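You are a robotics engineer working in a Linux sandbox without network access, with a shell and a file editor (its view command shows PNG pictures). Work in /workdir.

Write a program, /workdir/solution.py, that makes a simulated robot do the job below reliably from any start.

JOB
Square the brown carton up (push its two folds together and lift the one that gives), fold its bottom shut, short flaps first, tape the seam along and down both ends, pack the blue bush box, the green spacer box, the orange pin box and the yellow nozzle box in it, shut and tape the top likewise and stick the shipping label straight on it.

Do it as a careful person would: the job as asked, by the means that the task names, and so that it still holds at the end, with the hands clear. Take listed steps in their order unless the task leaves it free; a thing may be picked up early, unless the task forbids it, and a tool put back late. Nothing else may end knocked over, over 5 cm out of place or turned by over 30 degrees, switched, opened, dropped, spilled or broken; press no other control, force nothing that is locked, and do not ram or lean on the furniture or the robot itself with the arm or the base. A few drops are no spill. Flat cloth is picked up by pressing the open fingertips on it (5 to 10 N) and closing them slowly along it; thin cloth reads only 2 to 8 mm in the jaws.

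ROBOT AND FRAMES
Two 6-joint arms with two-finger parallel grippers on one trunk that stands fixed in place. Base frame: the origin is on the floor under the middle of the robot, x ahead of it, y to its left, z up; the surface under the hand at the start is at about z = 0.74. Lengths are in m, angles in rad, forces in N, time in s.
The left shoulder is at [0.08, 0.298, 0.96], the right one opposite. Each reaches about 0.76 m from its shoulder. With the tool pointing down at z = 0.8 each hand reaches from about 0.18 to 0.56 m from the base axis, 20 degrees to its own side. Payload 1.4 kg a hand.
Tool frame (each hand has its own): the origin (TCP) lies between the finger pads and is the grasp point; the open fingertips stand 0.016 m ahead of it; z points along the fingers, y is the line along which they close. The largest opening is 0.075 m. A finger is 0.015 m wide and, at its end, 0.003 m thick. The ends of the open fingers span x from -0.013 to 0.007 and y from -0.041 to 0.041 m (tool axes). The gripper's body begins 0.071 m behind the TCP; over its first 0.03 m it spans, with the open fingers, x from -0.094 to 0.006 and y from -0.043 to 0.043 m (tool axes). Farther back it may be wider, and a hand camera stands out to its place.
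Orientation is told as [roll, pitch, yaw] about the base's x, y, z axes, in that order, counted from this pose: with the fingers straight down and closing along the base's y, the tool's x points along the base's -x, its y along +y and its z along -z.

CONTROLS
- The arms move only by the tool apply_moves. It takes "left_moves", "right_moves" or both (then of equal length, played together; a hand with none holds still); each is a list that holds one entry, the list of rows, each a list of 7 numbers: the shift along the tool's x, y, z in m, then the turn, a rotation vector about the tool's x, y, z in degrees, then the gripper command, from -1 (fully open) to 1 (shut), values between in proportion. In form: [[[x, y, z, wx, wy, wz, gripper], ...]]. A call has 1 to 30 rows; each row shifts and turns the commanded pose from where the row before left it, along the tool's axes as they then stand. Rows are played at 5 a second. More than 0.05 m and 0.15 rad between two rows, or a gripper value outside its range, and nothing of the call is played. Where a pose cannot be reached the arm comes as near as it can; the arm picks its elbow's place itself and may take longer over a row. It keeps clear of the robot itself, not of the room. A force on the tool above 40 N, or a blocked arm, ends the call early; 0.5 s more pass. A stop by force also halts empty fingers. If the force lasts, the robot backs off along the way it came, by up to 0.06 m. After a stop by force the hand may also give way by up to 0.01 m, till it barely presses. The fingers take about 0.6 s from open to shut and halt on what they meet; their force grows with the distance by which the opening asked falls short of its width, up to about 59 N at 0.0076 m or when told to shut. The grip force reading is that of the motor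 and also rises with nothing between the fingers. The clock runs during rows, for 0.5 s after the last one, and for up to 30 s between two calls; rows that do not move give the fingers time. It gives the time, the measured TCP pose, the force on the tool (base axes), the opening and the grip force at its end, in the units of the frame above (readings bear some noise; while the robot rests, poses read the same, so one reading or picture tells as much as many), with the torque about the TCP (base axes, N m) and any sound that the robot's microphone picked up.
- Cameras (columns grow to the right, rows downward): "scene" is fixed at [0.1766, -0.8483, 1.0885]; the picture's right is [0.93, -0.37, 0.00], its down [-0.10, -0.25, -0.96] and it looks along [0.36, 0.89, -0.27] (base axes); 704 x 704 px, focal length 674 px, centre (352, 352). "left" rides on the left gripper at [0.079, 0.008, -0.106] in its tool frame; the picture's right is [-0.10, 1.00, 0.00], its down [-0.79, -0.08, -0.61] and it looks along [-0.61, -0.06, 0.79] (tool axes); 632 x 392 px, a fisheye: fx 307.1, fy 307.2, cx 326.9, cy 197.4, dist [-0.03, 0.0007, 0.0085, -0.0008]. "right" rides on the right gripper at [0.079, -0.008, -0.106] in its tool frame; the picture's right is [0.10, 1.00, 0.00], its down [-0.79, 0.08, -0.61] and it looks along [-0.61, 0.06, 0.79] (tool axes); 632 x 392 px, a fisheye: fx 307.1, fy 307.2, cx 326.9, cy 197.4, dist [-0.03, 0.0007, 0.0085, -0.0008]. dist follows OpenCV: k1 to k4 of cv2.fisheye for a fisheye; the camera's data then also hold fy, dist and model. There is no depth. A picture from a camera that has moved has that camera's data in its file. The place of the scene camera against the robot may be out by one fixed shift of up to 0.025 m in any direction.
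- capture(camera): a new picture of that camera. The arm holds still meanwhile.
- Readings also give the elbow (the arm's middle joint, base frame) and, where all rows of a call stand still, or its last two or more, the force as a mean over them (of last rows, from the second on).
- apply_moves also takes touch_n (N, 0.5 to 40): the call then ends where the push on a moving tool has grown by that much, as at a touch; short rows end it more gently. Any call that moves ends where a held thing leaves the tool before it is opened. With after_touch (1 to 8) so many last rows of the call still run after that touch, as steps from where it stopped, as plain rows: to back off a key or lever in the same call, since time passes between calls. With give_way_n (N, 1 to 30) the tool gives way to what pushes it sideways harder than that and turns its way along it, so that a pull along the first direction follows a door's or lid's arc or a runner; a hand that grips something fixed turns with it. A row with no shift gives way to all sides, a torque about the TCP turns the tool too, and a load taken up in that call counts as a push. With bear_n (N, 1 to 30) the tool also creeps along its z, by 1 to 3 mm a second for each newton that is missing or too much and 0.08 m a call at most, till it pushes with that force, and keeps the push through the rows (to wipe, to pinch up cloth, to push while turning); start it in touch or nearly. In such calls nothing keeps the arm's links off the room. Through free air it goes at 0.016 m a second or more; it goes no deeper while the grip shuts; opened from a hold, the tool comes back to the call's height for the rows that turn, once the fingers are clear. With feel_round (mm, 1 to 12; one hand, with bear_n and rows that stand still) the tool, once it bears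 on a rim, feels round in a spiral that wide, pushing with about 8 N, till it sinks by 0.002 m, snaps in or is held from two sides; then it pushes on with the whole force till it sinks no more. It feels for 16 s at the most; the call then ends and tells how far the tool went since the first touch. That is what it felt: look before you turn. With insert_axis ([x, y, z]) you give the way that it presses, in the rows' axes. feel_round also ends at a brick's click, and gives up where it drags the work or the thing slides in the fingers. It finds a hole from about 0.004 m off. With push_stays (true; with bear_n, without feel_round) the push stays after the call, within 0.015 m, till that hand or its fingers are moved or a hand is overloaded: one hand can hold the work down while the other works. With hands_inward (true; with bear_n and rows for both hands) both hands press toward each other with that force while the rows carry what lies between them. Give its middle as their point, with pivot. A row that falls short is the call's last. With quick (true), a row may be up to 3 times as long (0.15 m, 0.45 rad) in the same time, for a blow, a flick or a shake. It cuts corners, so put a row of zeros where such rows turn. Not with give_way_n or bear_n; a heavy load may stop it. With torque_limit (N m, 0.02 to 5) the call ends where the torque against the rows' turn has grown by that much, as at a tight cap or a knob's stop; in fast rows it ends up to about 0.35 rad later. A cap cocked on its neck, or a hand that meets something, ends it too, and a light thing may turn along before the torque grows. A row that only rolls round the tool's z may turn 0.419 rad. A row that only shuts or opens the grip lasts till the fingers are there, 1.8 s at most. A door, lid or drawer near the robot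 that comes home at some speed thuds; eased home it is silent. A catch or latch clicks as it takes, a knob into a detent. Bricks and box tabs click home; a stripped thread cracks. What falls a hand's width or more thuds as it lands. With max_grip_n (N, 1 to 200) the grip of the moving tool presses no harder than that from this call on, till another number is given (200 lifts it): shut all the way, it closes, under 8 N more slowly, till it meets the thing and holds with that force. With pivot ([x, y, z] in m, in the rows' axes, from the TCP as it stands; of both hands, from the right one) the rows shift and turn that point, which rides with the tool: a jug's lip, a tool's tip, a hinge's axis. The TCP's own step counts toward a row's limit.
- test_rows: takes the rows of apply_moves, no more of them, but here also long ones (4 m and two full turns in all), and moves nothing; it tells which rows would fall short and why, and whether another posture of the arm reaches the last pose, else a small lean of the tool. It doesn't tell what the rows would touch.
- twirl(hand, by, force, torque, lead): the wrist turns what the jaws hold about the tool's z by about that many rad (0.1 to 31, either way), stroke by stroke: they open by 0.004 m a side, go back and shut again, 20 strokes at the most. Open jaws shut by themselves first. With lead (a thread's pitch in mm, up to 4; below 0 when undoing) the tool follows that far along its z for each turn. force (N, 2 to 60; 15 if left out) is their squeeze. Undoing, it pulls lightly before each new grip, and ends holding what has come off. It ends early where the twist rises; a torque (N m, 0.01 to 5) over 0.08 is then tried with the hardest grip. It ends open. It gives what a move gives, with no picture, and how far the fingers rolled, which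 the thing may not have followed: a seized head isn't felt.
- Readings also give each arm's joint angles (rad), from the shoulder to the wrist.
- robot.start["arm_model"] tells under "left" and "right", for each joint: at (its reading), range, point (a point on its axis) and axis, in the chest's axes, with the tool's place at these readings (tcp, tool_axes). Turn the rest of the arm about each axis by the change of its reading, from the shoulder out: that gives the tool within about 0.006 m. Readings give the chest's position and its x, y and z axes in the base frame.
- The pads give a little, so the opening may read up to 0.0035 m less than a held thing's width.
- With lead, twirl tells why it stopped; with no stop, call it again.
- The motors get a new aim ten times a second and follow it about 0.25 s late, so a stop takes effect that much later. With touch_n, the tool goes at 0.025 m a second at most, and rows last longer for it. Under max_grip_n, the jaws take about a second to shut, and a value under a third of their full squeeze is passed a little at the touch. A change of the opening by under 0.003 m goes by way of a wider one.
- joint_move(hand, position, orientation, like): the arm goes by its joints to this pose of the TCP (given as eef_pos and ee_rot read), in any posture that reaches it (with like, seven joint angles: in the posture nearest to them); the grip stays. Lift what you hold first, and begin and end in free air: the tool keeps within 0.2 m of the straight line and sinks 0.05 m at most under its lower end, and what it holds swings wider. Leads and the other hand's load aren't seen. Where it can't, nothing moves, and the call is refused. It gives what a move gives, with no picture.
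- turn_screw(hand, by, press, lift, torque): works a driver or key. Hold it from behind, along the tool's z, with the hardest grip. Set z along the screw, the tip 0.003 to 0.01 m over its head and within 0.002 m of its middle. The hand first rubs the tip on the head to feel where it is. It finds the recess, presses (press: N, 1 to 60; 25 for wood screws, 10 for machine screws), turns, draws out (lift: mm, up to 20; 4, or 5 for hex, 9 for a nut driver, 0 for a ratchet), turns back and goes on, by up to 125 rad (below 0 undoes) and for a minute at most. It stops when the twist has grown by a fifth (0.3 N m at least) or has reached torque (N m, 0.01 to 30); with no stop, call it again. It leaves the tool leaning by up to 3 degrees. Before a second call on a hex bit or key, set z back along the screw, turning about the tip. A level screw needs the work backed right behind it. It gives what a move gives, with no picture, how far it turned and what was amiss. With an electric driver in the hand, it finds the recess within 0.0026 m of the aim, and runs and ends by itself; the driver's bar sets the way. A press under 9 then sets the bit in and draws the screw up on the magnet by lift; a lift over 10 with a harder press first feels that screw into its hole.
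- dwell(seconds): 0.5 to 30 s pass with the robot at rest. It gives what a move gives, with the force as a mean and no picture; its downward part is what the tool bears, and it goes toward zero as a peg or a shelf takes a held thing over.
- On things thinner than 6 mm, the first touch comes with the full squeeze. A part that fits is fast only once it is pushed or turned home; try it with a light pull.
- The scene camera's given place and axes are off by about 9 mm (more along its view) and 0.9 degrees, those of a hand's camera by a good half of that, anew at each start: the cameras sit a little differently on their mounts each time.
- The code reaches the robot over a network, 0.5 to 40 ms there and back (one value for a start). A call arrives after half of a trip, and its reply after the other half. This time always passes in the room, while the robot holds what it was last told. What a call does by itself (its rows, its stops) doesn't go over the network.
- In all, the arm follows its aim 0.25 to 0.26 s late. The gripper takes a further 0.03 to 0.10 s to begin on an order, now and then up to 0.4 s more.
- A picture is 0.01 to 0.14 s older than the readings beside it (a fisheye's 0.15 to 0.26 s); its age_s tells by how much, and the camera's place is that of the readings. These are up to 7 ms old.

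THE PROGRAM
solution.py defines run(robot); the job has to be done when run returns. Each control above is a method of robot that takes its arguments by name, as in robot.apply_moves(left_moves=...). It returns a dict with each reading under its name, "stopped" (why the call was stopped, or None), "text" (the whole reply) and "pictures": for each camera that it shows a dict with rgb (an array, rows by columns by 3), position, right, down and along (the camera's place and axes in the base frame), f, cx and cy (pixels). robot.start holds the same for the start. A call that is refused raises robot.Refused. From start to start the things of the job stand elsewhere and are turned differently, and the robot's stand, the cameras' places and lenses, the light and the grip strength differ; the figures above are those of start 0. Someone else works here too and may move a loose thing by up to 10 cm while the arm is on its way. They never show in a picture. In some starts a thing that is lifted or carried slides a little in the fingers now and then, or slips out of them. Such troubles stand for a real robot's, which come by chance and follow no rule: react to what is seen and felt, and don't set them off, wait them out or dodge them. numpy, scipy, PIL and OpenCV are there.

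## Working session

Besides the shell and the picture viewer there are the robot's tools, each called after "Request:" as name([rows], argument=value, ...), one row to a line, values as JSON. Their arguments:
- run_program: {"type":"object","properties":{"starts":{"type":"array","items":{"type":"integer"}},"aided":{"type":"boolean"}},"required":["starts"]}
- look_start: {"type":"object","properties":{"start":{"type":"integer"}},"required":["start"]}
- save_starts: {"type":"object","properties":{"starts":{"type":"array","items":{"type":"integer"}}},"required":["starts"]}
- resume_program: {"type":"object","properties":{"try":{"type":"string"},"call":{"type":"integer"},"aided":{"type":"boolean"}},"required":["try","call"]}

Start 0 reads:
t: 0.0
left_eef_pos: [0.3624, 0.2656, 0.9576]
left_ee_rot: [0.004, -0.005, -0.002]
left_contact_force: [-0.1, 0.7, -0.3]
left_wrist_torque: [-0.02, 0.0, -0.01]
left_gripper_width: 0.075
left_grip_force: 0.1
left_joint angles: [0.101, 0.29, 0.0, 1.58, 1.267, 1.574, 0.099]
left_elbow: [0.1549, 0.29, 1.213]
right_eef_pos: [0.3214, -0.0927, 0.9577]
right_ee_rot: [-0.002, -0.004, 0.003]
right_contact_force: [0.6, 1.1, 0.0]
right_wrist_torque: [0.04, -0.02, -0.02]
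right_gripper_width: 0.075
right_grip_force: 0.0
right_joint angles: [0.599, 0.375, 0.0, 1.466, 1.299, 1.573, 0.595]
right_elbow: [0.156, -0.2341, 1.2059]
chest position: [0.0001, -0.0001, 0.96]
chest axes: [[1.0, 0.0, 0.0], [0.0, 1.0, 0.0], [0.0, 0.0, 1.0]]
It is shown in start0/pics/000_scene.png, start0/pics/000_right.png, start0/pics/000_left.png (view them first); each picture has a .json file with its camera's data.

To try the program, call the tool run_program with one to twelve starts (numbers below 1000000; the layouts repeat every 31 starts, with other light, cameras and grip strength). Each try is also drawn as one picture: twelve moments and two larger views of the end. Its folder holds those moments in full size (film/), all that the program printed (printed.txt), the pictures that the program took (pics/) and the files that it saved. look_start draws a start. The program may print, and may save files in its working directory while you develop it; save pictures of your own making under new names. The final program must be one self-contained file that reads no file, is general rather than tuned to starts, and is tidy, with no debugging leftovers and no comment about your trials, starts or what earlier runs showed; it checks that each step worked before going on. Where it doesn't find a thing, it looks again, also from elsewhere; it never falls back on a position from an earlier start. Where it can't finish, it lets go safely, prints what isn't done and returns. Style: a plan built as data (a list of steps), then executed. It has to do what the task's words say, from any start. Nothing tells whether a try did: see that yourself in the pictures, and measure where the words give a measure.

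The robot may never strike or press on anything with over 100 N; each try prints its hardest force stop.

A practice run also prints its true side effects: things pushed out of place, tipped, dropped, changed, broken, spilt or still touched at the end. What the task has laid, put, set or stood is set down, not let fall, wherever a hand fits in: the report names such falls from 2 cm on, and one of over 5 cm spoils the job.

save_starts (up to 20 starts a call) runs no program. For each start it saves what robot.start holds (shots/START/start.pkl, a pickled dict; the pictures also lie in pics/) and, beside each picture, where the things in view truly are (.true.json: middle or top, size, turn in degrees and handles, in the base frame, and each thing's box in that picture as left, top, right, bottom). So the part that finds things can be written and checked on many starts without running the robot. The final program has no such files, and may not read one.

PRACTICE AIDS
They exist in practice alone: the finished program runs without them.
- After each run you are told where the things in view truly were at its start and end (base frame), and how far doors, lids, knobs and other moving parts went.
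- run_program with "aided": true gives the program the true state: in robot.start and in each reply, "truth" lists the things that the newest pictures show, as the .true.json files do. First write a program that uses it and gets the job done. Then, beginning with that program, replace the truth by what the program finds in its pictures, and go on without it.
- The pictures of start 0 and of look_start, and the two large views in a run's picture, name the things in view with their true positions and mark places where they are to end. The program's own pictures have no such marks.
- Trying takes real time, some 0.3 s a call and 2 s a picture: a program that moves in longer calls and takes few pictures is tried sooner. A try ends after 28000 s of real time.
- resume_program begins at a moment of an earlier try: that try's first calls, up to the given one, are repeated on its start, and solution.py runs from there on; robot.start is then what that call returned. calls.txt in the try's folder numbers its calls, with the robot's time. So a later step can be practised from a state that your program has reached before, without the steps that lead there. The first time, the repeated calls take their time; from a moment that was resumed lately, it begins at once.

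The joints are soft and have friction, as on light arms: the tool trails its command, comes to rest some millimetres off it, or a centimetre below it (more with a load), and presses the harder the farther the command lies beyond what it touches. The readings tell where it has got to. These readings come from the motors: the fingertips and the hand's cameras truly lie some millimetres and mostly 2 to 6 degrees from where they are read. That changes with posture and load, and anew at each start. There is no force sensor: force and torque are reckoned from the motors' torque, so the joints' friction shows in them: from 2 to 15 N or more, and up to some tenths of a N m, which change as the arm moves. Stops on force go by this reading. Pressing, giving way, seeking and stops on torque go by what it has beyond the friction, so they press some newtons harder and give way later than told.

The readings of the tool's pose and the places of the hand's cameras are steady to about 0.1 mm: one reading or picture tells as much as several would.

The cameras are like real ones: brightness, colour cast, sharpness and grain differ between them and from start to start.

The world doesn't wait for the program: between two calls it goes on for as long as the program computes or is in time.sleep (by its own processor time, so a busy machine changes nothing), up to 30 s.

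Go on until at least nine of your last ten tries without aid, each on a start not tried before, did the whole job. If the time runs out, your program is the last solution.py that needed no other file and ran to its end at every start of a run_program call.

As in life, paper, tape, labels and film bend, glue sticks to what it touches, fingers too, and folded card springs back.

```bash
cd /workdir; ls -laR . | head -50; cat start0/pics/*.json; nproc; free -g; python3 -V
```

```text
.:
total 16
drwxr-xr-x  4 agent agent 4096 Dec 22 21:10 .
drwxr-xr-x 22 root  root  4096 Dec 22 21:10 ..
drwxr-xr-x  2 agent agent 4096 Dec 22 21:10 pics
drwxr-xr-x  3 agent agent 4096 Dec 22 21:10 start0

./pics:
total 8
drwxr-xr-x 2 agent agent 4096 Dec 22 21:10 .
drwxr-xr-x 4 agent agent 4096 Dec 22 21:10 ..

./start0:
total 12
drwxr-xr-x 3 agent agent 4096 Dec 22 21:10 .
drwxr-xr-x 4 agent agent 4096 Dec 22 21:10 ..
drwxr-xr-x 2 agent agent 4096 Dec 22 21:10 pics

./start0/pics:
total 1484
drwxr-xr-x 2 agent agent   4096 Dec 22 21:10 .
drwxr-xr-x 3 agent agent   4096 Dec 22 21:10 ..
-rw-r--r-- 1 agent agent    272 Jan  1  1970 000_left.json
-rw-r--r-- 1 agent agent 406398 Jan  1  1970 000_left.png
-rw-r--r-- 1 agent agent    273 Jan  1  1970 000_right.json
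-rw-r--r-- 1 agent agent 353538 Jan  1  1970 000_right.png
-rw-r--r-- 1 agent agent    197 Jan  1  1970 000_scene.json
-rw-r--r-- 1 agent agent 730123 Jan  1  1970 000_scene.png
{"position": [0.2827, 0.273, 1.0645], "right": [0.0977, 0.9952, 0.0029], "down": [0.7836, -0.0786, 0.6164], "along": [0.6137, -0.058, -0.7874], "f": 307.1, "cx": 326.9, "cy": 197.4, "fy": 307.2, "dist": [-0.03, 0.0007, 0.0085, -0.0008], "model": "fisheye", "age_s": 0.169}{"position": [0.2416, -0.1004, 1.0647], "right": [-0.1026, 0.9947, -0.0017], "down": [0.7844, 0.082, 0.6148], "along": [0.6116, 0.0618, -0.7887], "f": 307.1, "cx": 326.9, "cy": 197.4, "fy": 307.2, "dist": [-0.03, 0.0007, 0.0085, -0.0008], "model": "fisheye", "age_s": 0.24}{"position": [0.1766, -0.8483, 1.0885], "right": [0.9289, -0.3704, 0.0], "down": [-0.1005, -0.252, -0.9625], "along": [0.3566, 0.894, -0.2713], "f": 674.4, "cx": 352.0, "cy": 352.0, "age_s": 0.105}2
               total        used        free      shared  buff/cache   available
Mem:               3           0           3           0           0           3
Swap:              0           0           0
Python 3.13.15
```

View /workdir/start0/pics/000_scene.png

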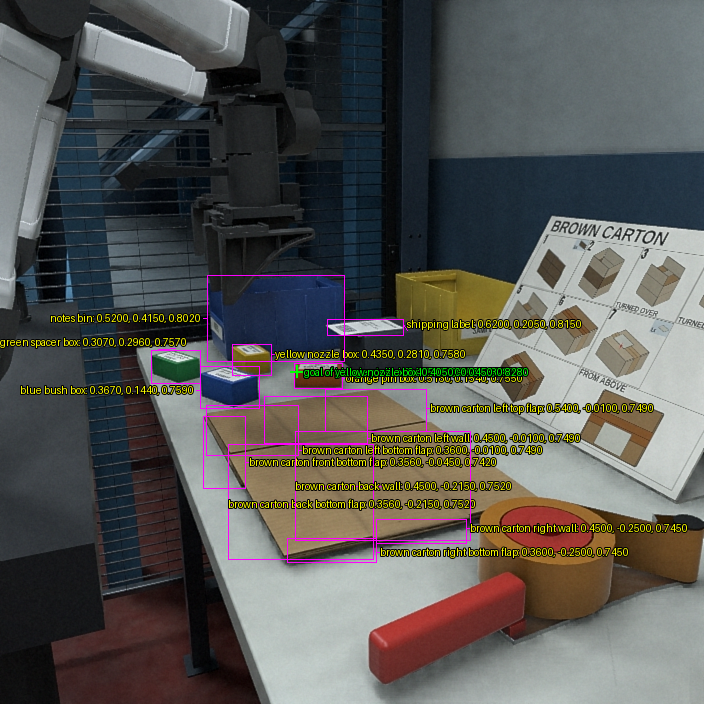

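View /workdir/start0/pics/000_right.png

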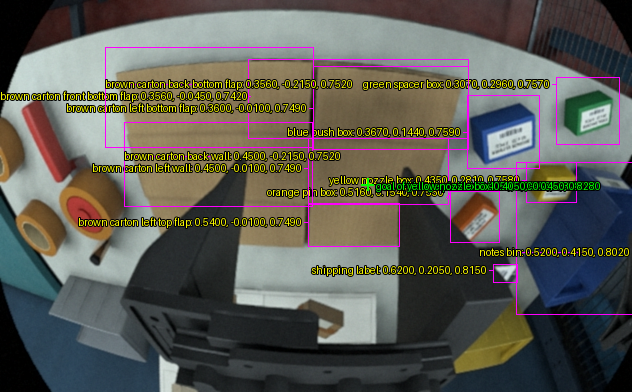

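View /workdir/start0/pics/000_left.png

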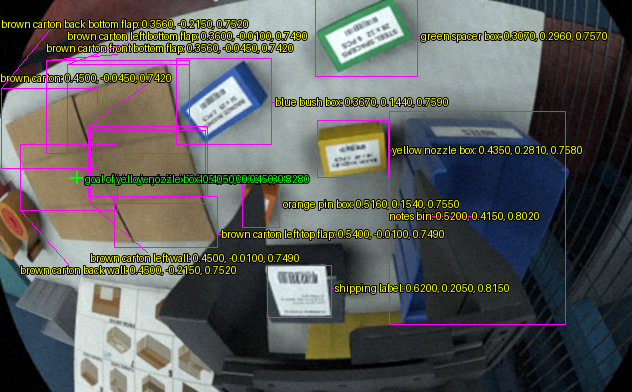

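Request:
save_starts(starts=[0,1,2,3,4,5,6,7,8,9,10,11])

```text
shots/0: start.pkl, pics/000_scene.true.json, pics/000_right.true.json, pics/000_left.true.json
shots/1: start.pkl, pics/000_scene.true.json, pics/000_right.true.json, pics/000_left.true.json
shots/2: start.pkl, pics/000_scene.true.json, pics/000_right.true.json, pics/000_left.true.json
shots/3: start.pkl, pics/000_scene.true.json, pics/000_right.true.json, pics/000_left.true.json
shots/4: start.pkl, pics/000_scene.true.json, pics/000_right.true.json, pics/000_left.true.json
shots/5: start.pkl, pics/000_scene.true.json, pics/000_right.true.json, pics/000_left.true.json
shots/6: start.pkl, pics/000_scene.true.json, pics/000_right.true.json, pics/000_left.true.json
shots/7: start.pkl, pics/000_scene.true.json, pics/000_right.true.json, pics/000_left.true.json
shots/8: start.pkl, pics/000_scene.true.json, pics/000_right.true.json, pics/000_left.true.json
shots/9: start.pkl, pics/000_scene.true.json, pics/000_right.true.json, pics/000_left.true.json
shots/10: start.pkl, pics/000_scene.true.json, pics/000_right.true.json, pics/000_left.true.json
shots/11: start.pkl, pics/000_scene.true.json, pics/000_right.true.json, pics/000_left.true.json
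```

```bash
cd /workdir; ls -R shots/0; python3 -c "
import json,pickle
for c in ['scene','right','left']:
    d=json.load(open(f'shots/0/pics/000_{c}.true.json'))
    print(c)
    if isinstance(d,dict):
        for k,v in d.items():
            if isinstance(v,list):
                for x in v: print('  ',x)
            else: print(k,v)
    else:
        for x in d: print('  ',x)
s=pickle.load(open('shots/0/start.pkl','rb'))
for k,v in s.items():
    if k!='pictures': print(k,':',v)
print({k:{a:(b if a!='rgb' else b.shape) for a,b in v.items()} for k,v in s['pictures'].items()})
"; pip list 2>/dev/null
```

```text
shots/0:
pics
start.pkl

shots/0/pics:
000_left.json
000_left.png
000_left.true.json
000_right.json
000_right.png
000_right.true.json
000_scene.json
000_scene.png
000_scene.true.json
scene
time_s 0.0
   {'name': 'brown carton', 'centre': [0.45, -0.045, 0.742], 'size': [0.24, 0.101, 0.004], 'yaw': -90.0, 'tilt': 0, 'foot_top_z': [0.74, 0.743]}
   {'name': 'blue bush box', 'centre': [0.367, 0.144, 0.759], 'size': [0.05, 0.08, 0.038], 'yaw': -154.0, 'tilt': 0, 'foot_top_z': [0.74, 0.778], 'box': [200, 366, 259, 408]}
   {'name': 'brown carton inside', 'top': [0.405, -0.045, 0.828], 'size': [0.228, 0.158], 'yaw': -90.0}
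   {'name': 'green spacer box', 'centre': [0.307, 0.296, 0.757], 'size': [0.045, 0.08, 0.034], 'yaw': -155.0, 'tilt': 0, 'foot_top_z': [0.74, 0.774], 'box': [151, 350, 200, 383]}
   {'name': 'orange pin box', 'centre': [0.516, 0.154, 0.755], 'size': [0.04, 0.075, 0.03], 'yaw': 67.0, 'tilt': 0, 'foot_top_z': [0.74, 0.77], 'box': [294, 363, 342, 388]}
   {'name': 'yellow nozzle box', 'centre': [0.435, 0.281, 0.758], 'size': [0.045, 0.07, 0.036], 'yaw': -174.0, 'tilt': 0, 'foot_top_z': [0.74, 0.776], 'box': [232, 344, 271, 375]}
   {'name': 'shipping label', 'centre': [0.62, 0.205, 0.815], 'size': [0.076, 0.114, 0.0], 'yaw': -90.0, 'tilt': 0, 'foot_top_z': [0.814, 0.816], 'box': [327, 319, 403, 335]}
   {'name': 'brown carton front bottom flap', 'centre': [0.356, -0.045, 0.742], 'handles': [[0.321, -0.006, 0.742]], 'moves': 'turns', 'axis': [0.0, 1.0, 0.0], 'pivot': [0.399, -0.045, 0.742], 'now': 0.0, 'shut_open': [90.0, 0.0], 'box': [203, 416, 245, 488]}
   {'name': 'brown carton left bottom flap', 'centre': [0.36, -0.01, 0.749], 'handles': [[0.325, -0.037, 0.75]], 'moves': 'turns', 'axis': [0.0, -1.0, 0.03], 'pivot': [0.403, -0.01, 0.749], 'now': 0.0, 'shut_open': [90.0, 0.0], 'box': [206, 405, 298, 455]}
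   {'name': 'brown carton back bottom flap', 'centre': [0.356, -0.215, 0.752], 'handles': [[0.321, -0.254, 0.752]], 'moves': 'turns', 'axis': [0.0, -1.0, 0.0], 'pivot': [0.399, -0.215, 0.752], 'now': 0.0, 'shut_open': [90.0, 0.0], 'box': [228, 444, 373, 559]}
   {'name': 'brown carton left wall', 'centre': [0.45, -0.01, 0.749], 'moves': 'turns', 'axis': [-1.0, 0.0, 0.0], 'pivot': [0.45, -0.095, 0.75], 'now': 2.0, 'shut_open': [90.0, 0.0], 'box': [264, 396, 367, 443]}
   {'name': 'brown carton right bottom flap', 'centre': [0.36, -0.25, 0.745], 'handles': [[0.325, -0.223, 0.744]], 'moves': 'turns', 'axis': [0.0, 1.0, -0.03], 'pivot': [0.403, -0.25, 0.745], 'now': -0.0, 'shut_open': [90.0, 0.0], 'box': [287, 538, 376, 562]}
   {'name': 'brown carton back wall', 'centre': [0.45, -0.215, 0.752], 'moves': 'turns', 'axis': [-1.0, 0.0, 0.0], 'pivot': [0.45, -0.335, 0.75], 'now': 178.0, 'shut_open': [90.0, 0.0], 'box': [295, 431, 470, 540]}
   {'name': 'notes bin', 'centre': [0.52, 0.415, 0.802], 'size': [0.15, 0.235, 0.125], 'yaw': -90.0, 'tilt': 0, 'foot_top_z': [0.74, 0.865], 'handles': [[0.406, 0.415, 0.805]], 'box': [207, 275, 344, 361]}
   {'name': 'brown carton right wall', 'centre': [0.45, -0.25, 0.745], 'moves': 'turns', 'axis': [-1.0, 0.0, 0.0], 'pivot': [0.45, -0.165, 0.743], 'now': 2.0, 'shut_open': [90.0, 0.0], 'box': [376, 519, 466, 543]}
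   {'name': 'brown carton left top flap', 'centre': [0.54, -0.01, 0.749], 'handles': [[0.575, -0.01, 0.749]], 'moves': 'turns', 'axis': [0.0, 1.0, -0.03], 'pivot': [0.497, -0.01, 0.749], 'now': 0.0, 'shut_open': [90.0, 0.0], 'box': [325, 389, 426, 431]}
right
time_s 0.0
   {'name': 'brown carton', 'centre': [0.45, -0.045, 0.742], 'size': [0.24, 0.101, 0.004], 'yaw': -90.0, 'tilt': 0, 'foot_top_z': [0.74, 0.743]}
   {'name': 'blue bush box', 'centre': [0.367, 0.144, 0.759], 'size': [0.05, 0.08, 0.038], 'yaw': -154.0, 'tilt': 0, 'foot_top_z': [0.74, 0.778], 'box': [467, 95, 539, 168]}
   {'name': 'brown carton inside', 'top': [0.405, -0.045, 0.828], 'size': [0.228, 0.158], 'yaw': -90.0}
   {'name': 'green spacer box', 'centre': [0.307, 0.296, 0.757], 'size': [0.045, 0.08, 0.034], 'yaw': -155.0, 'tilt': 0, 'foot_top_z': [0.74, 0.774], 'box': [556, 77, 619, 144]}
   {'name': 'orange pin box', 'centre': [0.516, 0.154, 0.755], 'size': [0.04, 0.075, 0.03], 'yaw': 67.0, 'tilt': 0, 'foot_top_z': [0.74, 0.77], 'box': [450, 191, 499, 242]}
   {'name': 'yellow nozzle box', 'centre': [0.435, 0.281, 0.758], 'size': [0.045, 0.07, 0.036], 'yaw': -174.0, 'tilt': 0, 'foot_top_z': [0.74, 0.776], 'box': [526, 162, 576, 202]}
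   {'name': 'shipping label', 'centre': [0.62, 0.205, 0.815], 'size': [0.076, 0.114, 0.0], 'yaw': -90.0, 'tilt': 0, 'foot_top_z': [0.814, 0.816], 'box': [493, 264, 517, 282]}
   {'name': 'brown carton front bottom flap', 'centre': [0.356, -0.045, 0.742], 'handles': [[0.321, -0.006, 0.742]], 'moves': 'turns', 'axis': [0.0, 1.0, 0.0], 'pivot': [0.399, -0.045, 0.742], 'now': 0.0, 'shut_open': [90.0, 0.0], 'box': [248, 59, 468, 138]}
   {'name': 'brown carton left bottom flap', 'centre': [0.36, -0.01, 0.749], 'handles': [[0.325, -0.037, 0.75]], 'moves': 'turns', 'axis': [0.0, -1.0, 0.03], 'pivot': [0.403, -0.01, 0.749], 'now': 0.0, 'shut_open': [90.0, 0.0], 'box': [313, 66, 468, 149]}
   {'name': 'brown carton back bottom flap', 'centre': [0.356, -0.215, 0.752], 'handles': [[0.321, -0.254, 0.752]], 'moves': 'turns', 'axis': [0.0, -1.0, 0.0], 'pivot': [0.399, -0.215, 0.752], 'now': 0.0, 'shut_open': [90.0, 0.0], 'box': [105, 47, 313, 147]}
   {'name': 'brown carton left wall', 'centre': [0.45, -0.01, 0.749], 'moves': 'turns', 'axis': [-1.0, 0.0, 0.0], 'pivot': [0.45, -0.095, 0.75], 'now': 2.0, 'shut_open': [90.0, 0.0], 'box': [308, 138, 448, 204]}
   {'name': 'brown carton right bottom flap', 'centre': [0.36, -0.25, 0.745], 'handles': [[0.325, -0.223, 0.744]], 'moves': 'turns', 'axis': [0.0, 1.0, -0.03], 'pivot': [0.403, -0.25, 0.745], 'now': -0.0, 'shut_open': [90.0, 0.0]}
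   {'name': 'brown carton back wall', 'centre': [0.45, -0.215, 0.752], 'moves': 'turns', 'axis': [-1.0, 0.0, 0.0], 'pivot': [0.45, -0.335, 0.75], 'now': 178.0, 'shut_open': [90.0, 0.0], 'box': [124, 122, 312, 206]}
   {'name': 'notes bin', 'centre': [0.52, 0.415, 0.802], 'size': [0.15, 0.235, 0.125], 'yaw': -90.0, 'tilt': 0, 'foot_top_z': [0.74, 0.865], 'handles': [[0.406, 0.415, 0.805]], 'box': [516, 162, 653, 314]}
   {'name': 'brown carton right wall', 'centre': [0.45, -0.25, 0.745], 'moves': 'turns', 'axis': [-1.0, 0.0, 0.0], 'pivot': [0.45, -0.165, 0.743], 'now': 2.0, 'shut_open': [90.0, 0.0]}
   {'name': 'brown carton left top flap', 'centre': [0.54, -0.01, 0.749], 'handles': [[0.575, -0.01, 0.749]], 'moves': 'turns', 'axis': [0.0, 1.0, -0.03], 'pivot': [0.497, -0.01, 0.749], 'now': 0.0, 'shut_open': [90.0, 0.0], 'box': [308, 203, 399, 246]}
left
time_s 0.0
   {'name': 'brown carton', 'centre': [0.45, -0.045, 0.742], 'size': [0.24, 0.101, 0.004], 'yaw': -90.0, 'tilt': 0, 'foot_top_z': [0.74, 0.743], 'box': [88, 126, 207, 196]}
   {'name': 'blue bush box', 'centre': [0.367, 0.144, 0.759], 'size': [0.05, 0.08, 0.038], 'yaw': -154.0, 'tilt': 0, 'foot_top_z': [0.74, 0.778], 'box': [176, 58, 271, 144]}
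   {'name': 'brown carton inside', 'top': [0.405, -0.045, 0.828], 'size': [0.228, 0.158], 'yaw': -90.0}
   {'name': 'green spacer box', 'centre': [0.307, 0.296, 0.757], 'size': [0.045, 0.08, 0.034], 'yaw': -155.0, 'tilt': 0, 'foot_top_z': [0.74, 0.774], 'box': [315, -6, 417, 76]}
   {'name': 'orange pin box', 'centre': [0.516, 0.154, 0.755], 'size': [0.04, 0.075, 0.03], 'yaw': 67.0, 'tilt': 0, 'foot_top_z': [0.74, 0.77], 'box': [242, 176, 279, 227]}
   {'name': 'yellow nozzle box', 'centre': [0.435, 0.281, 0.758], 'size': [0.045, 0.07, 0.036], 'yaw': -174.0, 'tilt': 0, 'foot_top_z': [0.74, 0.776], 'box': [317, 120, 388, 177]}
   {'name': 'shipping label', 'centre': [0.62, 0.205, 0.815], 'size': [0.076, 0.114, 0.0], 'yaw': -90.0, 'tilt': 0, 'foot_top_z': [0.814, 0.816], 'box': [267, 265, 331, 317]}
   {'name': 'brown carton front bottom flap', 'centre': [0.356, -0.045, 0.742], 'handles': [[0.321, -0.006, 0.742]], 'moves': 'turns', 'axis': [0.0, 1.0, 0.0], 'pivot': [0.399, -0.045, 0.742], 'now': 0.0, 'shut_open': [90.0, 0.0], 'box': [46, 60, 189, 153]}
   {'name': 'brown carton left bottom flap', 'centre': [0.36, -0.01, 0.749], 'handles': [[0.325, -0.037, 0.75]], 'moves': 'turns', 'axis': [0.0, -1.0, 0.03], 'pivot': [0.403, -0.01, 0.749], 'now': 0.0, 'shut_open': [90.0, 0.0], 'box': [67, 64, 189, 153]}
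   {'name': 'brown carton back bottom flap', 'centre': [0.356, -0.215, 0.752], 'handles': [[0.321, -0.254, 0.752]], 'moves': 'turns', 'axis': [0.0, -1.0, 0.0], 'pivot': [0.399, -0.215, 0.752], 'now': 0.0, 'shut_open': [90.0, 0.0], 'box': [1, 88, 97, 168]}
   {'name': 'brown carton left wall', 'centre': [0.45, -0.01, 0.749], 'moves': 'turns', 'axis': [-1.0, 0.0, 0.0], 'pivot': [0.45, -0.095, 0.75], 'now': 2.0, 'shut_open': [90.0, 0.0], 'box': [90, 130, 205, 203]}
   {'name': 'brown carton right bottom flap', 'centre': [0.36, -0.25, 0.745], 'handles': [[0.325, -0.223, 0.744]], 'moves': 'turns', 'axis': [0.0, 1.0, -0.03], 'pivot': [0.403, -0.25, 0.745], 'now': -0.0, 'shut_open': [90.0, 0.0]}
   {'name': 'brown carton back wall', 'centre': [0.45, -0.215, 0.752], 'moves': 'turns', 'axis': [-1.0, 0.0, 0.0], 'pivot': [0.45, -0.335, 0.75], 'now': 178.0, 'shut_open': [90.0, 0.0], 'box': [20, 144, 117, 210]}
   {'name': 'notes bin', 'centre': [0.52, 0.415, 0.802], 'size': [0.15, 0.235, 0.125], 'yaw': -90.0, 'tilt': 0, 'foot_top_z': [0.74, 0.865], 'handles': [[0.406, 0.415, 0.805]], 'box': [389, 111, 565, 324]}
   {'name': 'brown carton right wall', 'centre': [0.45, -0.25, 0.745], 'moves': 'turns', 'axis': [-1.0, 0.0, 0.0], 'pivot': [0.45, -0.165, 0.743], 'now': 2.0, 'shut_open': [90.0, 0.0]}
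   {'name': 'brown carton left top flap', 'centre': [0.54, -0.01, 0.749], 'handles': [[0.575, -0.01, 0.749]], 'moves': 'turns', 'axis': [0.0, 1.0, -0.03], 'pivot': [0.497, -0.01, 0.749], 'now': 0.0, 'shut_open': [90.0, 0.0], 'box': [114, 196, 217, 247]}
stopped : None
text : t: 0.0
left_eef_pos: [0.3624, 0.2656, 0.9576]
left_ee_rot: [0.004, -0.005, -0.002]
left_contact_force: [-0.1, 0.7, -0.3]
left_wrist_torque: [-0.02, 0.0, -0.01]
left_gripper_width: 0.075
left_grip_force: 0.1
left_joint angles: [0.101, 0.29, 0.0, 1.58, 1.267, 1.574, 0.099]
left_elbow: [0.1549, 0.29, 1.213]
right_eef_pos: [0.3214, -0.0927, 0.9577]
right_ee_rot: [-0.002, -0.004, 0.003]
right_contact_force: [0.6, 1.1, 0.0]
right_wrist_torque: [0.04, -0.02, -0.02]
right_gripper_width: 0.075
right_grip_force: 0.0
right_joint angles: [0.599, 0.375, 0.0, 1.466, 1.299, 1.573, 0.595]
right_elbow: [0.156, -0.2341, 1.2059]
chest position: [0.0001, -0.0001, 0.96]
chest axes: [[1.0, 0.0, 0.0], [0.0, 1.0, 0.0], [0.0, 0.0, 1.0]]
t : 0.0
left_eef_pos : [0.3624, 0.2656, 0.9576]
left_ee_rot : [0.004, -0.005, -0.002]
left_contact_force : [-0.1, 0.7, -0.3]
left_wrist_torque : [-0.02, 0.0, -0.01]
left_gripper_width : 0.075
left_grip_force : 0.1
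left_joint angles : [0.101, 0.29, 0.0, 1.58, 1.267, 1.574, 0.099]
left_elbow : [0.1549, 0.29, 1.213]
right_eef_pos : [0.3214, -0.0927, 0.9577]
right_ee_rot : [-0.002, -0.004, 0.003]
right_contact_force : [0.6, 1.1, 0.0]
right_wrist_torque : [0.04, -0.02, -0.02]
right_gripper_width : 0.075
right_grip_force : 0.0
right_joint angles : [0.599, 0.375, 0.0, 1.466, 1.299, 1.573, 0.595]
right_elbow : [0.156, -0.2341, 1.2059]
chest position : [0.0001, -0.0001, 0.96]
chest axes : [[1.0, 0.0, 0.0], [0.0, 1.0, 0.0], [0.0, 0.0, 1.0]]
arm_model : {'left': {'at': [0.10088, 0.29007, 0.0, 1.5797, 1.26693, 1.57429, 0.09948], 'range': [[-2.58309, 3.01942], [-1.53589, 2.05949], [0.0, 0.0], [0.03491, 3.05433], [-1.53589, 1.53589], [0.03491, 3.10669], [-2.05949, 2.05949]], 'point': [[0.06, 0.3, -0.0409], [0.0799, 0.298, 0.0], [0.0799, 0.298, 0.0], [0.155, 0.2904, 0.253], [0.4055, 0.265, 0.2381], [0.4452, 0.261, 0.1643], [0.4061, 0.2651, 0.1288]], 'axis': [[0.0, 0.0, -1.0], [0.1008, 0.9949, 0.0], [0.0, 0.0, 0.0], [0.1008, 0.9949, 0.0], [0.1008, 0.9949, 0.0], [0.9949, -0.1008, 0.0048], [-0.0051, -0.003, 1.0]], 'slides': [False, False, False, False, False, False, False], 'tcp': [0.3627, 0.2655, -0.0024], 'tool_axes': [[-1.0, 0.0014, -0.0051], [0.0014, 1.0, 0.003], [0.0051, 0.003, -1.0]]}, 'right': {'at': [0.59847, 0.37525, 0.0, 1.46538, 1.29922, 1.57324, 0.59446], 'range': [[-2.58309, 3.01942], [-1.53589, 2.05949], [0.0, 0.0], [0.03491, 3.05433], [-1.53589, 1.53589], [0.03491, 3.10669], [-2.05949, 2.05949]], 'point': [[0.06, -0.3, -0.0409], [0.0765, -0.2887, 0.0], [0.0765, -0.2887, 0.0], [0.1564, -0.2342, 0.2456], [0.3647, -0.0922, 0.2381], [0.3975, -0.0699, 0.1642], [0.365, -0.0922, 0.1288]], 'axis': [[0.0, 0.0, 1.0], [-0.5634, 0.8262, 0.0], [0.0, 0.0, 0.0], [-0.5634, 0.8262, 0.0], [-0.5634, 0.8262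, 0.0], [-0.8262, -0.5634, -0.0018], [0.0029, -0.0011, -1.0]], 'slides': [False, False, False, False, False, False, False], 'tcp': [0.3214, -0.0925, -0.0023], 'tool_axes': [[-1.0, -0.004, -0.0029], [-0.004, 1.0, -0.0011], [0.0029, -0.0011, -1.0]]}}
{'scene': {'position': array([ 0.1766, -0.8483,  1.0885]), 'right': array([ 0.9289, -0.3704,  0.    ]), 'down': array([-0.1005, -0.252 , -0.9625]), 'along': array([ 0.3566,  0.894 , -0.2713]), 'f': 674.4, 'cx': 352.0, 'cy': 352.0, 'age_s': 0.105, 'rgb': (704, 704, 3)}, 'right': {'position': array([ 0.2416, -0.1004,  1.0647]), 'right': array([-0.1026,  0.9947, -0.0017]), 'down': array([0.7844, 0.082 , 0.6148]), 'along': array([ 0.6116,  0.0618, -0.7887]), 'f': 307.1, 'cx': 326.9, 'cy': 197.4, 'fy': 307.2, 'dist': array([-0.03  ,  0.0007,  0.0085, -0.0008]), 'model': 'fisheye', 'age_s': 0.24, 'rgb': (392, 632, 3)}, 'left': {'position': array([0.2827, 0.273 , 1.0645]), 'right': array([0.0977, 0.9952, 0.0029]), 'down': array([ 0.7836, -0.0786,  0.6164]), 'along': array([ 0.6137, -0.058 , -0.7874]), 'f': 307.1, 'cx': 326.9, 'cy': 197.4, 'fy': 307.2, 'dist': array([-0.03  ,  0.0007,  0.0085, -0.0008]), 'model': 'fisheye', 'age_s': 0.169, 'rgb': (392, 632, 3)}}
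```

```bash
cd /workdir; python3 -c "
import json,pickle,numpy as np
from PIL import Image
ims=[]
for s in range(12):
    d=pickle.load(open(f'shots/{s}/start.pkl','rb'))
    ims.append(d['pictures']['scene']['rgb'])
    print(s,d['pictures']['scene']['position'],d['pictures']['scene']['along'],d['pictures']['scene']['f'],d['left_eef_pos'],d['right_eef_pos'],d['chest position'], ims[-1].shape)
    seen={}
    for c in ['scene','right','left']:
        t=json.load(open(f'shots/{s}/pics/000_{c}.true.json'))
        for k,v in t.items():
            if isinstance(v,list):
                for x in v: seen[x['name']]=x
    for n,x in seen.items():
        if 'flap' in n : continue
        print('    ',n,x.get('centre',x.get('top')),x.get('size'),x.get('yaw'),x.get('now'))
m=np.vstack([np.hstack(ims[i*3:i*3+3]) for i in range(2)])
Image.fromarray(m).save('m1.png')
m=np.vstack([np.hstack(ims[6+i*3:6+i*3+3]) for i in range(2)])
Image.fromarray(m).save('m2.png')
"; python3 -c "import mujoco"; python3 -c "import cv2,scipy,numpy;print(cv2.__version__,scipy.__version__,numpy.__version__)"; python3 -c "import matplotlib"; which gcc g++
```

```text
0 [ 0.1766 -0.8483  1.0885] [ 0.3566  0.894  -0.2713] 674.4 [0.3624, 0.2656, 0.9576] [0.3214, -0.0927, 0.9577] [0.0001, -0.0001, 0.96] (704, 704, 3)
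     brown carton [0.45, -0.045, 0.742] [0.24, 0.101, 0.004] -90.0 None
     blue bush box [0.367, 0.144, 0.759] [0.05, 0.08, 0.038] -154.0 None
     brown carton inside [0.405, -0.045, 0.828] [0.228, 0.158] -90.0 None
     green spacer box [0.307, 0.296, 0.757] [0.045, 0.08, 0.034] -155.0 None
     orange pin box [0.516, 0.154, 0.755] [0.04, 0.075, 0.03] 67.0 None
     yellow nozzle box [0.435, 0.281, 0.758] [0.045, 0.07, 0.036] -174.0 None
     shipping label [0.62, 0.205, 0.815] [0.076, 0.114, 0.0] -90.0 None
     brown carton left wall [0.45, -0.01, 0.749] None None 2.0
     brown carton back wall [0.45, -0.215, 0.752] None None 178.0
     notes bin [0.52, 0.415, 0.802] [0.15, 0.235, 0.125] -90.0 None
     brown carton right wall [0.45, -0.25, 0.745] None None 2.0
1 [ 0.1898 -0.8926  1.0819] [ 0.3194  0.9067 -0.2755] 706.8 [0.335, 0.2094, 0.9829] [0.3139, -0.1146, 0.958] [0.0001, 0.0001, 0.96] (704, 704, 3)
     brown carton [0.4, -0.095, 0.742] [0.24, 0.101, 0.004] -90.0 None
     blue bush box [0.31, 0.274, 0.759] [0.05, 0.08, 0.038] 6.0 None
     brown carton inside [0.355, -0.095, 0.828] [0.228, 0.158] -90.0 None
     green spacer box [0.295, 0.195, 0.757] [0.045, 0.08, 0.034] -87.0 None
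     orange pin box [0.35, 0.132, 0.755] [0.04, 0.075, 0.03] 84.0 None
     yellow nozzle box [0.468, 0.174, 0.758] [0.045, 0.07, 0.036] -122.0 None
     shipping label [0.57, 0.155, 0.815] [0.076, 0.114, 0.0] -90.0 None
     brown carton left wall [0.4, -0.06, 0.749] None None 2.0
     brown carton back wall [0.4, -0.265, 0.752] None None 178.0
     notes bin [0.47, 0.365, 0.802] [0.15, 0.235, 0.125] -90.0 None
2 [ 0.1507 -0.8352  1.1158] [ 0.3823  0.8718 -0.3062] 674.2 [0.296, 0.1549, 1.0215] [0.2659, -0.0605, 0.9579] [-0.0, 0.0001, 0.96] (704, 704, 3)
     brown carton [0.45, -0.045, 0.742] [0.24, 0.101, 0.004] -90.0 None
     blue bush box [0.345, 0.155, 0.759] [0.05, 0.08, 0.038] -93.0 None
     brown carton inside [0.405, -0.045, 0.828] [0.228, 0.158] -90.0 None
     green spacer box [0.303, 0.332, 0.757] [0.045, 0.08, 0.034] 97.0 None
     orange pin box [0.439, 0.13, 0.755] [0.04, 0.075, 0.03] 138.0 None
     yellow nozzle box [0.51, 0.269, 0.758] [0.045, 0.07, 0.036] 64.0 None
     shipping label [0.62, 0.205, 0.815] [0.076, 0.114, 0.0] -90.0 None
     brown carton left wall [0.45, -0.01, 0.749] None None 2.0
     brown carton back wall [0.45, -0.215, 0.752] None None 178.0
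     brown carton right wall [0.45, -0.25, 0.745] None None 2.0
3 [ 0.0107 -0.6772  1.2481] [ 0.5147  0.7211 -0.4637] 556.1 [0.2378, 0.4874, 0.9956] [0.3207, -0.0957, 0.9578] [0.0001, 0.0, 0.9598] (704, 704, 3)
     brown carton [0.5, -0.045, 0.742] [0.24, 0.101, 0.004] -90.0 None
     blue bush box [0.539, 0.154, 0.759] [0.05, 0.08, 0.038] 175.0 None
     brown carton inside [0.455, -0.045, 0.828] [0.228, 0.158] -90.0 None
     green spacer box [0.392, 0.314, 0.757] [0.045, 0.08, 0.034] -42.0 None
     orange pin box [0.714, 0.098, 0.755] [0.04, 0.075, 0.03] 75.0 None
     yellow nozzle box [0.558, 0.26, 0.758] [0.045, 0.07, 0.036] -22.0 None
     shipping label [0.67, 0.205, 0.815] [0.076, 0.114, 0.0] -90.0 None
     brown carton left wall [0.5, -0.01, 0.749] None None 2.0
     brown carton back wall [0.5, -0.215, 0.752] None None 178.0
     brown carton right wall [0.5, -0.25, 0.745] None None 2.0
4 [-0.014  -0.8748  1.2123] [ 0.5035  0.7522 -0.4251] 561.3 [0.2884, 0.4178, 0.9555] [0.3662, -0.2687, 0.9579] [-0.0001, 0.0001, 0.9602] (704, 704, 3)
     brown carton [0.457, -0.218, 0.742] [0.24, 0.101, 0.004] -89.0 None
     blue bush box [0.305, -0.02, 0.759] [0.05, 0.08, 0.038] 168.0 None
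     brown carton inside [0.413, -0.219, 0.828] [0.228, 0.158] -89.0 None
     green spacer box [0.352, 0.167, 0.757] [0.045, 0.08, 0.034] -174.0 None
     orange pin box [0.481, 0.016, 0.755] [0.04, 0.075, 0.03] 68.0 None
     yellow nozzle box [0.494, 0.125, 0.758] [0.045, 0.07, 0.036] 55.0 None
     shipping label [0.612, 0.031, 0.815] [0.076, 0.114, 0.0] -120.0 None
     brown carton left wall [0.457, -0.183, 0.749] None None 2.0
     brown carton back wall [0.46, -0.388, 0.752] None None 178.0
     brown carton right wall [0.461, -0.424, 0.745] None None 2.0
5 [-0.358  -1.4071  1.5349] [ 0.5145  0.7505 -0.4148] 967.1 [0.2669, 0.0552, 0.9577] [0.2804, -0.1816, 1.013] [-0.0, 0.0, 0.9601] (704, 704, 3)
     brown carton [0.5, -0.195, 0.742] [0.24, 0.101, 0.004] -90.0 None
     blue bush box [0.452, -0.017, 0.759] [0.05, 0.08, 0.038] -3.0 None
     brown carton inside [0.455, -0.195, 0.828] [0.228, 0.158] -90.0 None
     green spacer box [0.413, 0.096, 0.757] [0.045, 0.08, 0.034] 31.0 None
     orange pin box [0.572, 0.027, 0.755] [0.04, 0.075, 0.03] 97.0 None
     yellow nozzle box [0.515, 0.095, 0.758] [0.045, 0.07, 0.036] -87.0 None
     shipping label [0.67, 0.055, 0.815] [0.076, 0.114, 0.0] -90.0 None
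     brown carton left wall [0.5, -0.16, 0.749] None None 2.0
     brown carton back wall [0.5, -0.365, 0.752] None None 178.0
     brown carton right wall [0.5, -0.4, 0.745] None None 2.0
6 [ 0.0848 -1.3577  1.1461] [ 0.3323  0.9138 -0.2337] 894.3 [0.2919, 0.4118, 0.956] [0.3011, -0.2556, 1.0037] [-0.0002, 0.0, 0.9601] (704, 704, 3)
     brown carton [0.362, -0.198, 0.742] [0.24, 0.101, 0.004] -80.0 None
     blue bush box [0.356, -0.008, 0.759] [0.05, 0.08, 0.038] 14.0 None
     brown carton inside [0.319, -0.206, 0.828] [0.228, 0.158] -80.0 None
     green spacer box [0.387, 0.125, 0.757] [0.045, 0.08, 0.034] 90.0 None
     orange pin box [0.429, -0.006, 0.755] [0.04, 0.075, 0.03] 5.0 None
     yellow nozzle box [0.496, 0.128, 0.758] [0.045, 0.07, 0.036] -3.0 None
     shipping label [0.613, -0.021, 0.815] [0.076, 0.114, 0.0] -63.0 None
     brown carton left wall [0.356, -0.163, 0.749] None None 2.0
     brown carton back wall [0.392, -0.365, 0.752] None None 178.0
     brown carton right wall [0.399, -0.4, 0.745] None None 2.0
7 [ 0.0884 -1.2755  1.3348] [ 0.3405  0.8567 -0.3873] 967.1 [0.3245, 0.0767, 0.958] [0.3012, -0.1438, 1.0205] [-0.0001, -0.0001, 0.9599] (704, 704, 3)
     blue bush box [0.322, -0.009, 0.759] [0.05, 0.08, 0.038] -10.0 None
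     brown carton inside [0.504, -0.165, 0.828] [0.228, 0.158] -118.0 None
     green spacer box [0.36, 0.123, 0.757] [0.045, 0.08, 0.034] -48.0 None
     orange pin box [0.452, -0.003, 0.755] [0.04, 0.075, 0.03] 106.0 None
     yellow nozzle box [0.481, 0.092, 0.758] [0.045, 0.07, 0.036] 115.0 None
     shipping label [0.642, 0.061, 0.815] [0.076, 0.114, 0.0] -103.0 None
     notes bin [0.52, 0.265, 0.802] [0.15, 0.235, 0.125] -90.0 None
     brown carton back wall [0.464, -0.336, 0.752] None None 178.0
     brown carton left wall [0.56, -0.154, 0.749] None None 2.0
     brown carton right wall [0.448, -0.367, 0.745] None None 2.0
     label feeder [0.667, 0.056, 0.777] [0.12, 0.118, 0.075] -103.0 None
8 [-0.1702 -1.1533  1.2939] [ 0.4525  0.8149 -0.3623] 845.1 [0.3095, 0.1271, 0.9577] [0.2954, -0.1558, 1.0152] [-0.0001, -0.0001, 0.96] (704, 704, 3)
     brown carton [0.429, -0.156, 0.742] [0.24, 0.101, 0.004] -88.0 None
     blue bush box [0.325, 0.036, 0.759] [0.05, 0.08, 0.038] 89.0 None
     brown carton inside [0.385, -0.158, 0.828] [0.228, 0.158] -88.0 None
     green spacer box [0.316, 0.168, 0.757] [0.045, 0.08, 0.034] -171.0 None
     orange pin box [0.476, 0.079, 0.755] [0.04, 0.075, 0.03] 73.0 None
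     yellow nozzle box [0.469, 0.175, 0.758] [0.045, 0.07, 0.036] 50.0 None
     shipping label [0.618, 0.064, 0.815] [0.076, 0.114, 0.0] -71.0 None
     brown carton left wall [0.428, -0.121, 0.749] None None 2.0
     notes bin [0.52, 0.315, 0.802] [0.15, 0.235, 0.125] -90.0 None
     brown carton back wall [0.436, -0.326, 0.752] None None 178.0
9 [ 0.0941 -0.7884  1.241 ] [ 0.461   0.7442 -0.4833] 643.2 [0.2594, 0.4653, 0.957] [0.3004, -0.1453, 0.9848] [0.0, -0.0002, 0.96] (704, 704, 3)
     brown carton [0.451, -0.119, 0.742] [0.24, 0.101, 0.004] -81.0 None
     blue bush box [0.311, 0.112, 0.759] [0.05, 0.08, 0.038] -116.0 None
     brown carton inside [0.406, -0.126, 0.828] [0.228, 0.158] -81.0 None
     green spacer box [0.394, 0.206, 0.757] [0.045, 0.08, 0.034] -64.0 None
     orange pin box [0.43, 0.096, 0.755] [0.04, 0.075, 0.03] 122.0 None
     yellow nozzle box [0.319, 0.304, 0.758] [0.045, 0.07, 0.036] 18.0 None
     shipping label [0.656, 0.079, 0.815] [0.076, 0.114, 0.0] -89.0 None
     brown carton left wall [0.445, -0.085, 0.749] None None 2.0
     brown carton back wall [0.477, -0.287, 0.752] None None 178.0
     notes bin [0.52, 0.365, 0.802] [0.15, 0.235, 0.125] -90.0 None
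     brown carton right wall [0.482, -0.322, 0.745] None None 2.0
10 [ 0.2619 -0.9735  1.1208] [ 0.2402  0.9112 -0.3348] 685.9 [0.2897, 0.4168, 0.9557] [0.3446, -0.1924, 0.9577] [0.0, 0.0001, 0.96] (704, 704, 3)
     brown carton [0.4, -0.195, 0.742] [0.24, 0.101, 0.004] -90.0 None
     blue bush box [0.363, -0.038, 0.759] [0.05, 0.08, 0.038] 90.0 None
     brown carton inside [0.355, -0.195, 0.828] [0.228, 0.158] -90.0 None
     green spacer box [0.291, 0.179, 0.757] [0.045, 0.08, 0.034] 19.0 None
     orange pin box [0.564, -0.088, 0.755] [0.04, 0.075, 0.03] -2.0 None
     yellow nozzle box [0.474, 0.124, 0.758] [0.045, 0.07, 0.036] -47.0 None
     shipping label [0.57, 0.055, 0.815] [0.076, 0.114, 0.0] -90.0 None
     brown carton left wall [0.4, -0.16, 0.749] None None 2.0
     brown carton back wall [0.4, -0.365, 0.752] None None 178.0
     notes bin [0.47, 0.265, 0.802] [0.15, 0.235, 0.125] -90.0 None
11 [ 0.148  -0.7728  1.1529] [ 0.4041  0.8384 -0.3658] 741.0 [0.328, 0.2183, 0.9577] [0.2693, -0.0502, 0.9575] [-0.0001, 0.0001, 0.96] (704, 704, 3)
     blue bush box [0.406, 0.167, 0.759] [0.05, 0.08, 0.038] 127.0 None
     brown carton inside [0.451, -0.026, 0.828] [0.228, 0.158] -100.0 None
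     green spacer box [0.306, 0.165, 0.757] [0.045, 0.08, 0.034] -178.0 None
     orange pin box [0.338, 0.334, 0.755] [0.04, 0.075, 0.03] -15.0 None
     yellow nozzle box [0.496, 0.272, 0.758] [0.045, 0.07, 0.036] 167.0 None
     shipping label [0.611, 0.216, 0.815] [0.076, 0.114, 0.0] -95.0 None
     brown carton left wall [0.501, 0.002, 0.749] None None 2.0
     brown carton back wall [0.467, -0.201, 0.752] None None 178.0
     notes bin [0.52, 0.415, 0.802] [0.15, 0.235, 0.125] -90.0 None
     brown carton right wall [0.461, -0.235, 0.745] None None 2.0
     label feeder [0.637, 0.214, 0.777] [0.12, 0.118, 0.075] -95.0 None
4.12.0 1.16.1 2.3.5Traceback (most recent call last):
  File "<string>", line 1, in <module>
    import matplotlib
ModuleNotFoundError: No module named 'matplotlib'
which: no gcc in (/usr/local/sbin:/usr/local/bin:/usr/sbin:/usr/bin:/sbin:/bin)
which: no g++ in (/usr/local/sbin:/usr/local/bin:/usr/sbin:/usr/bin:/sbin:/bin)
```

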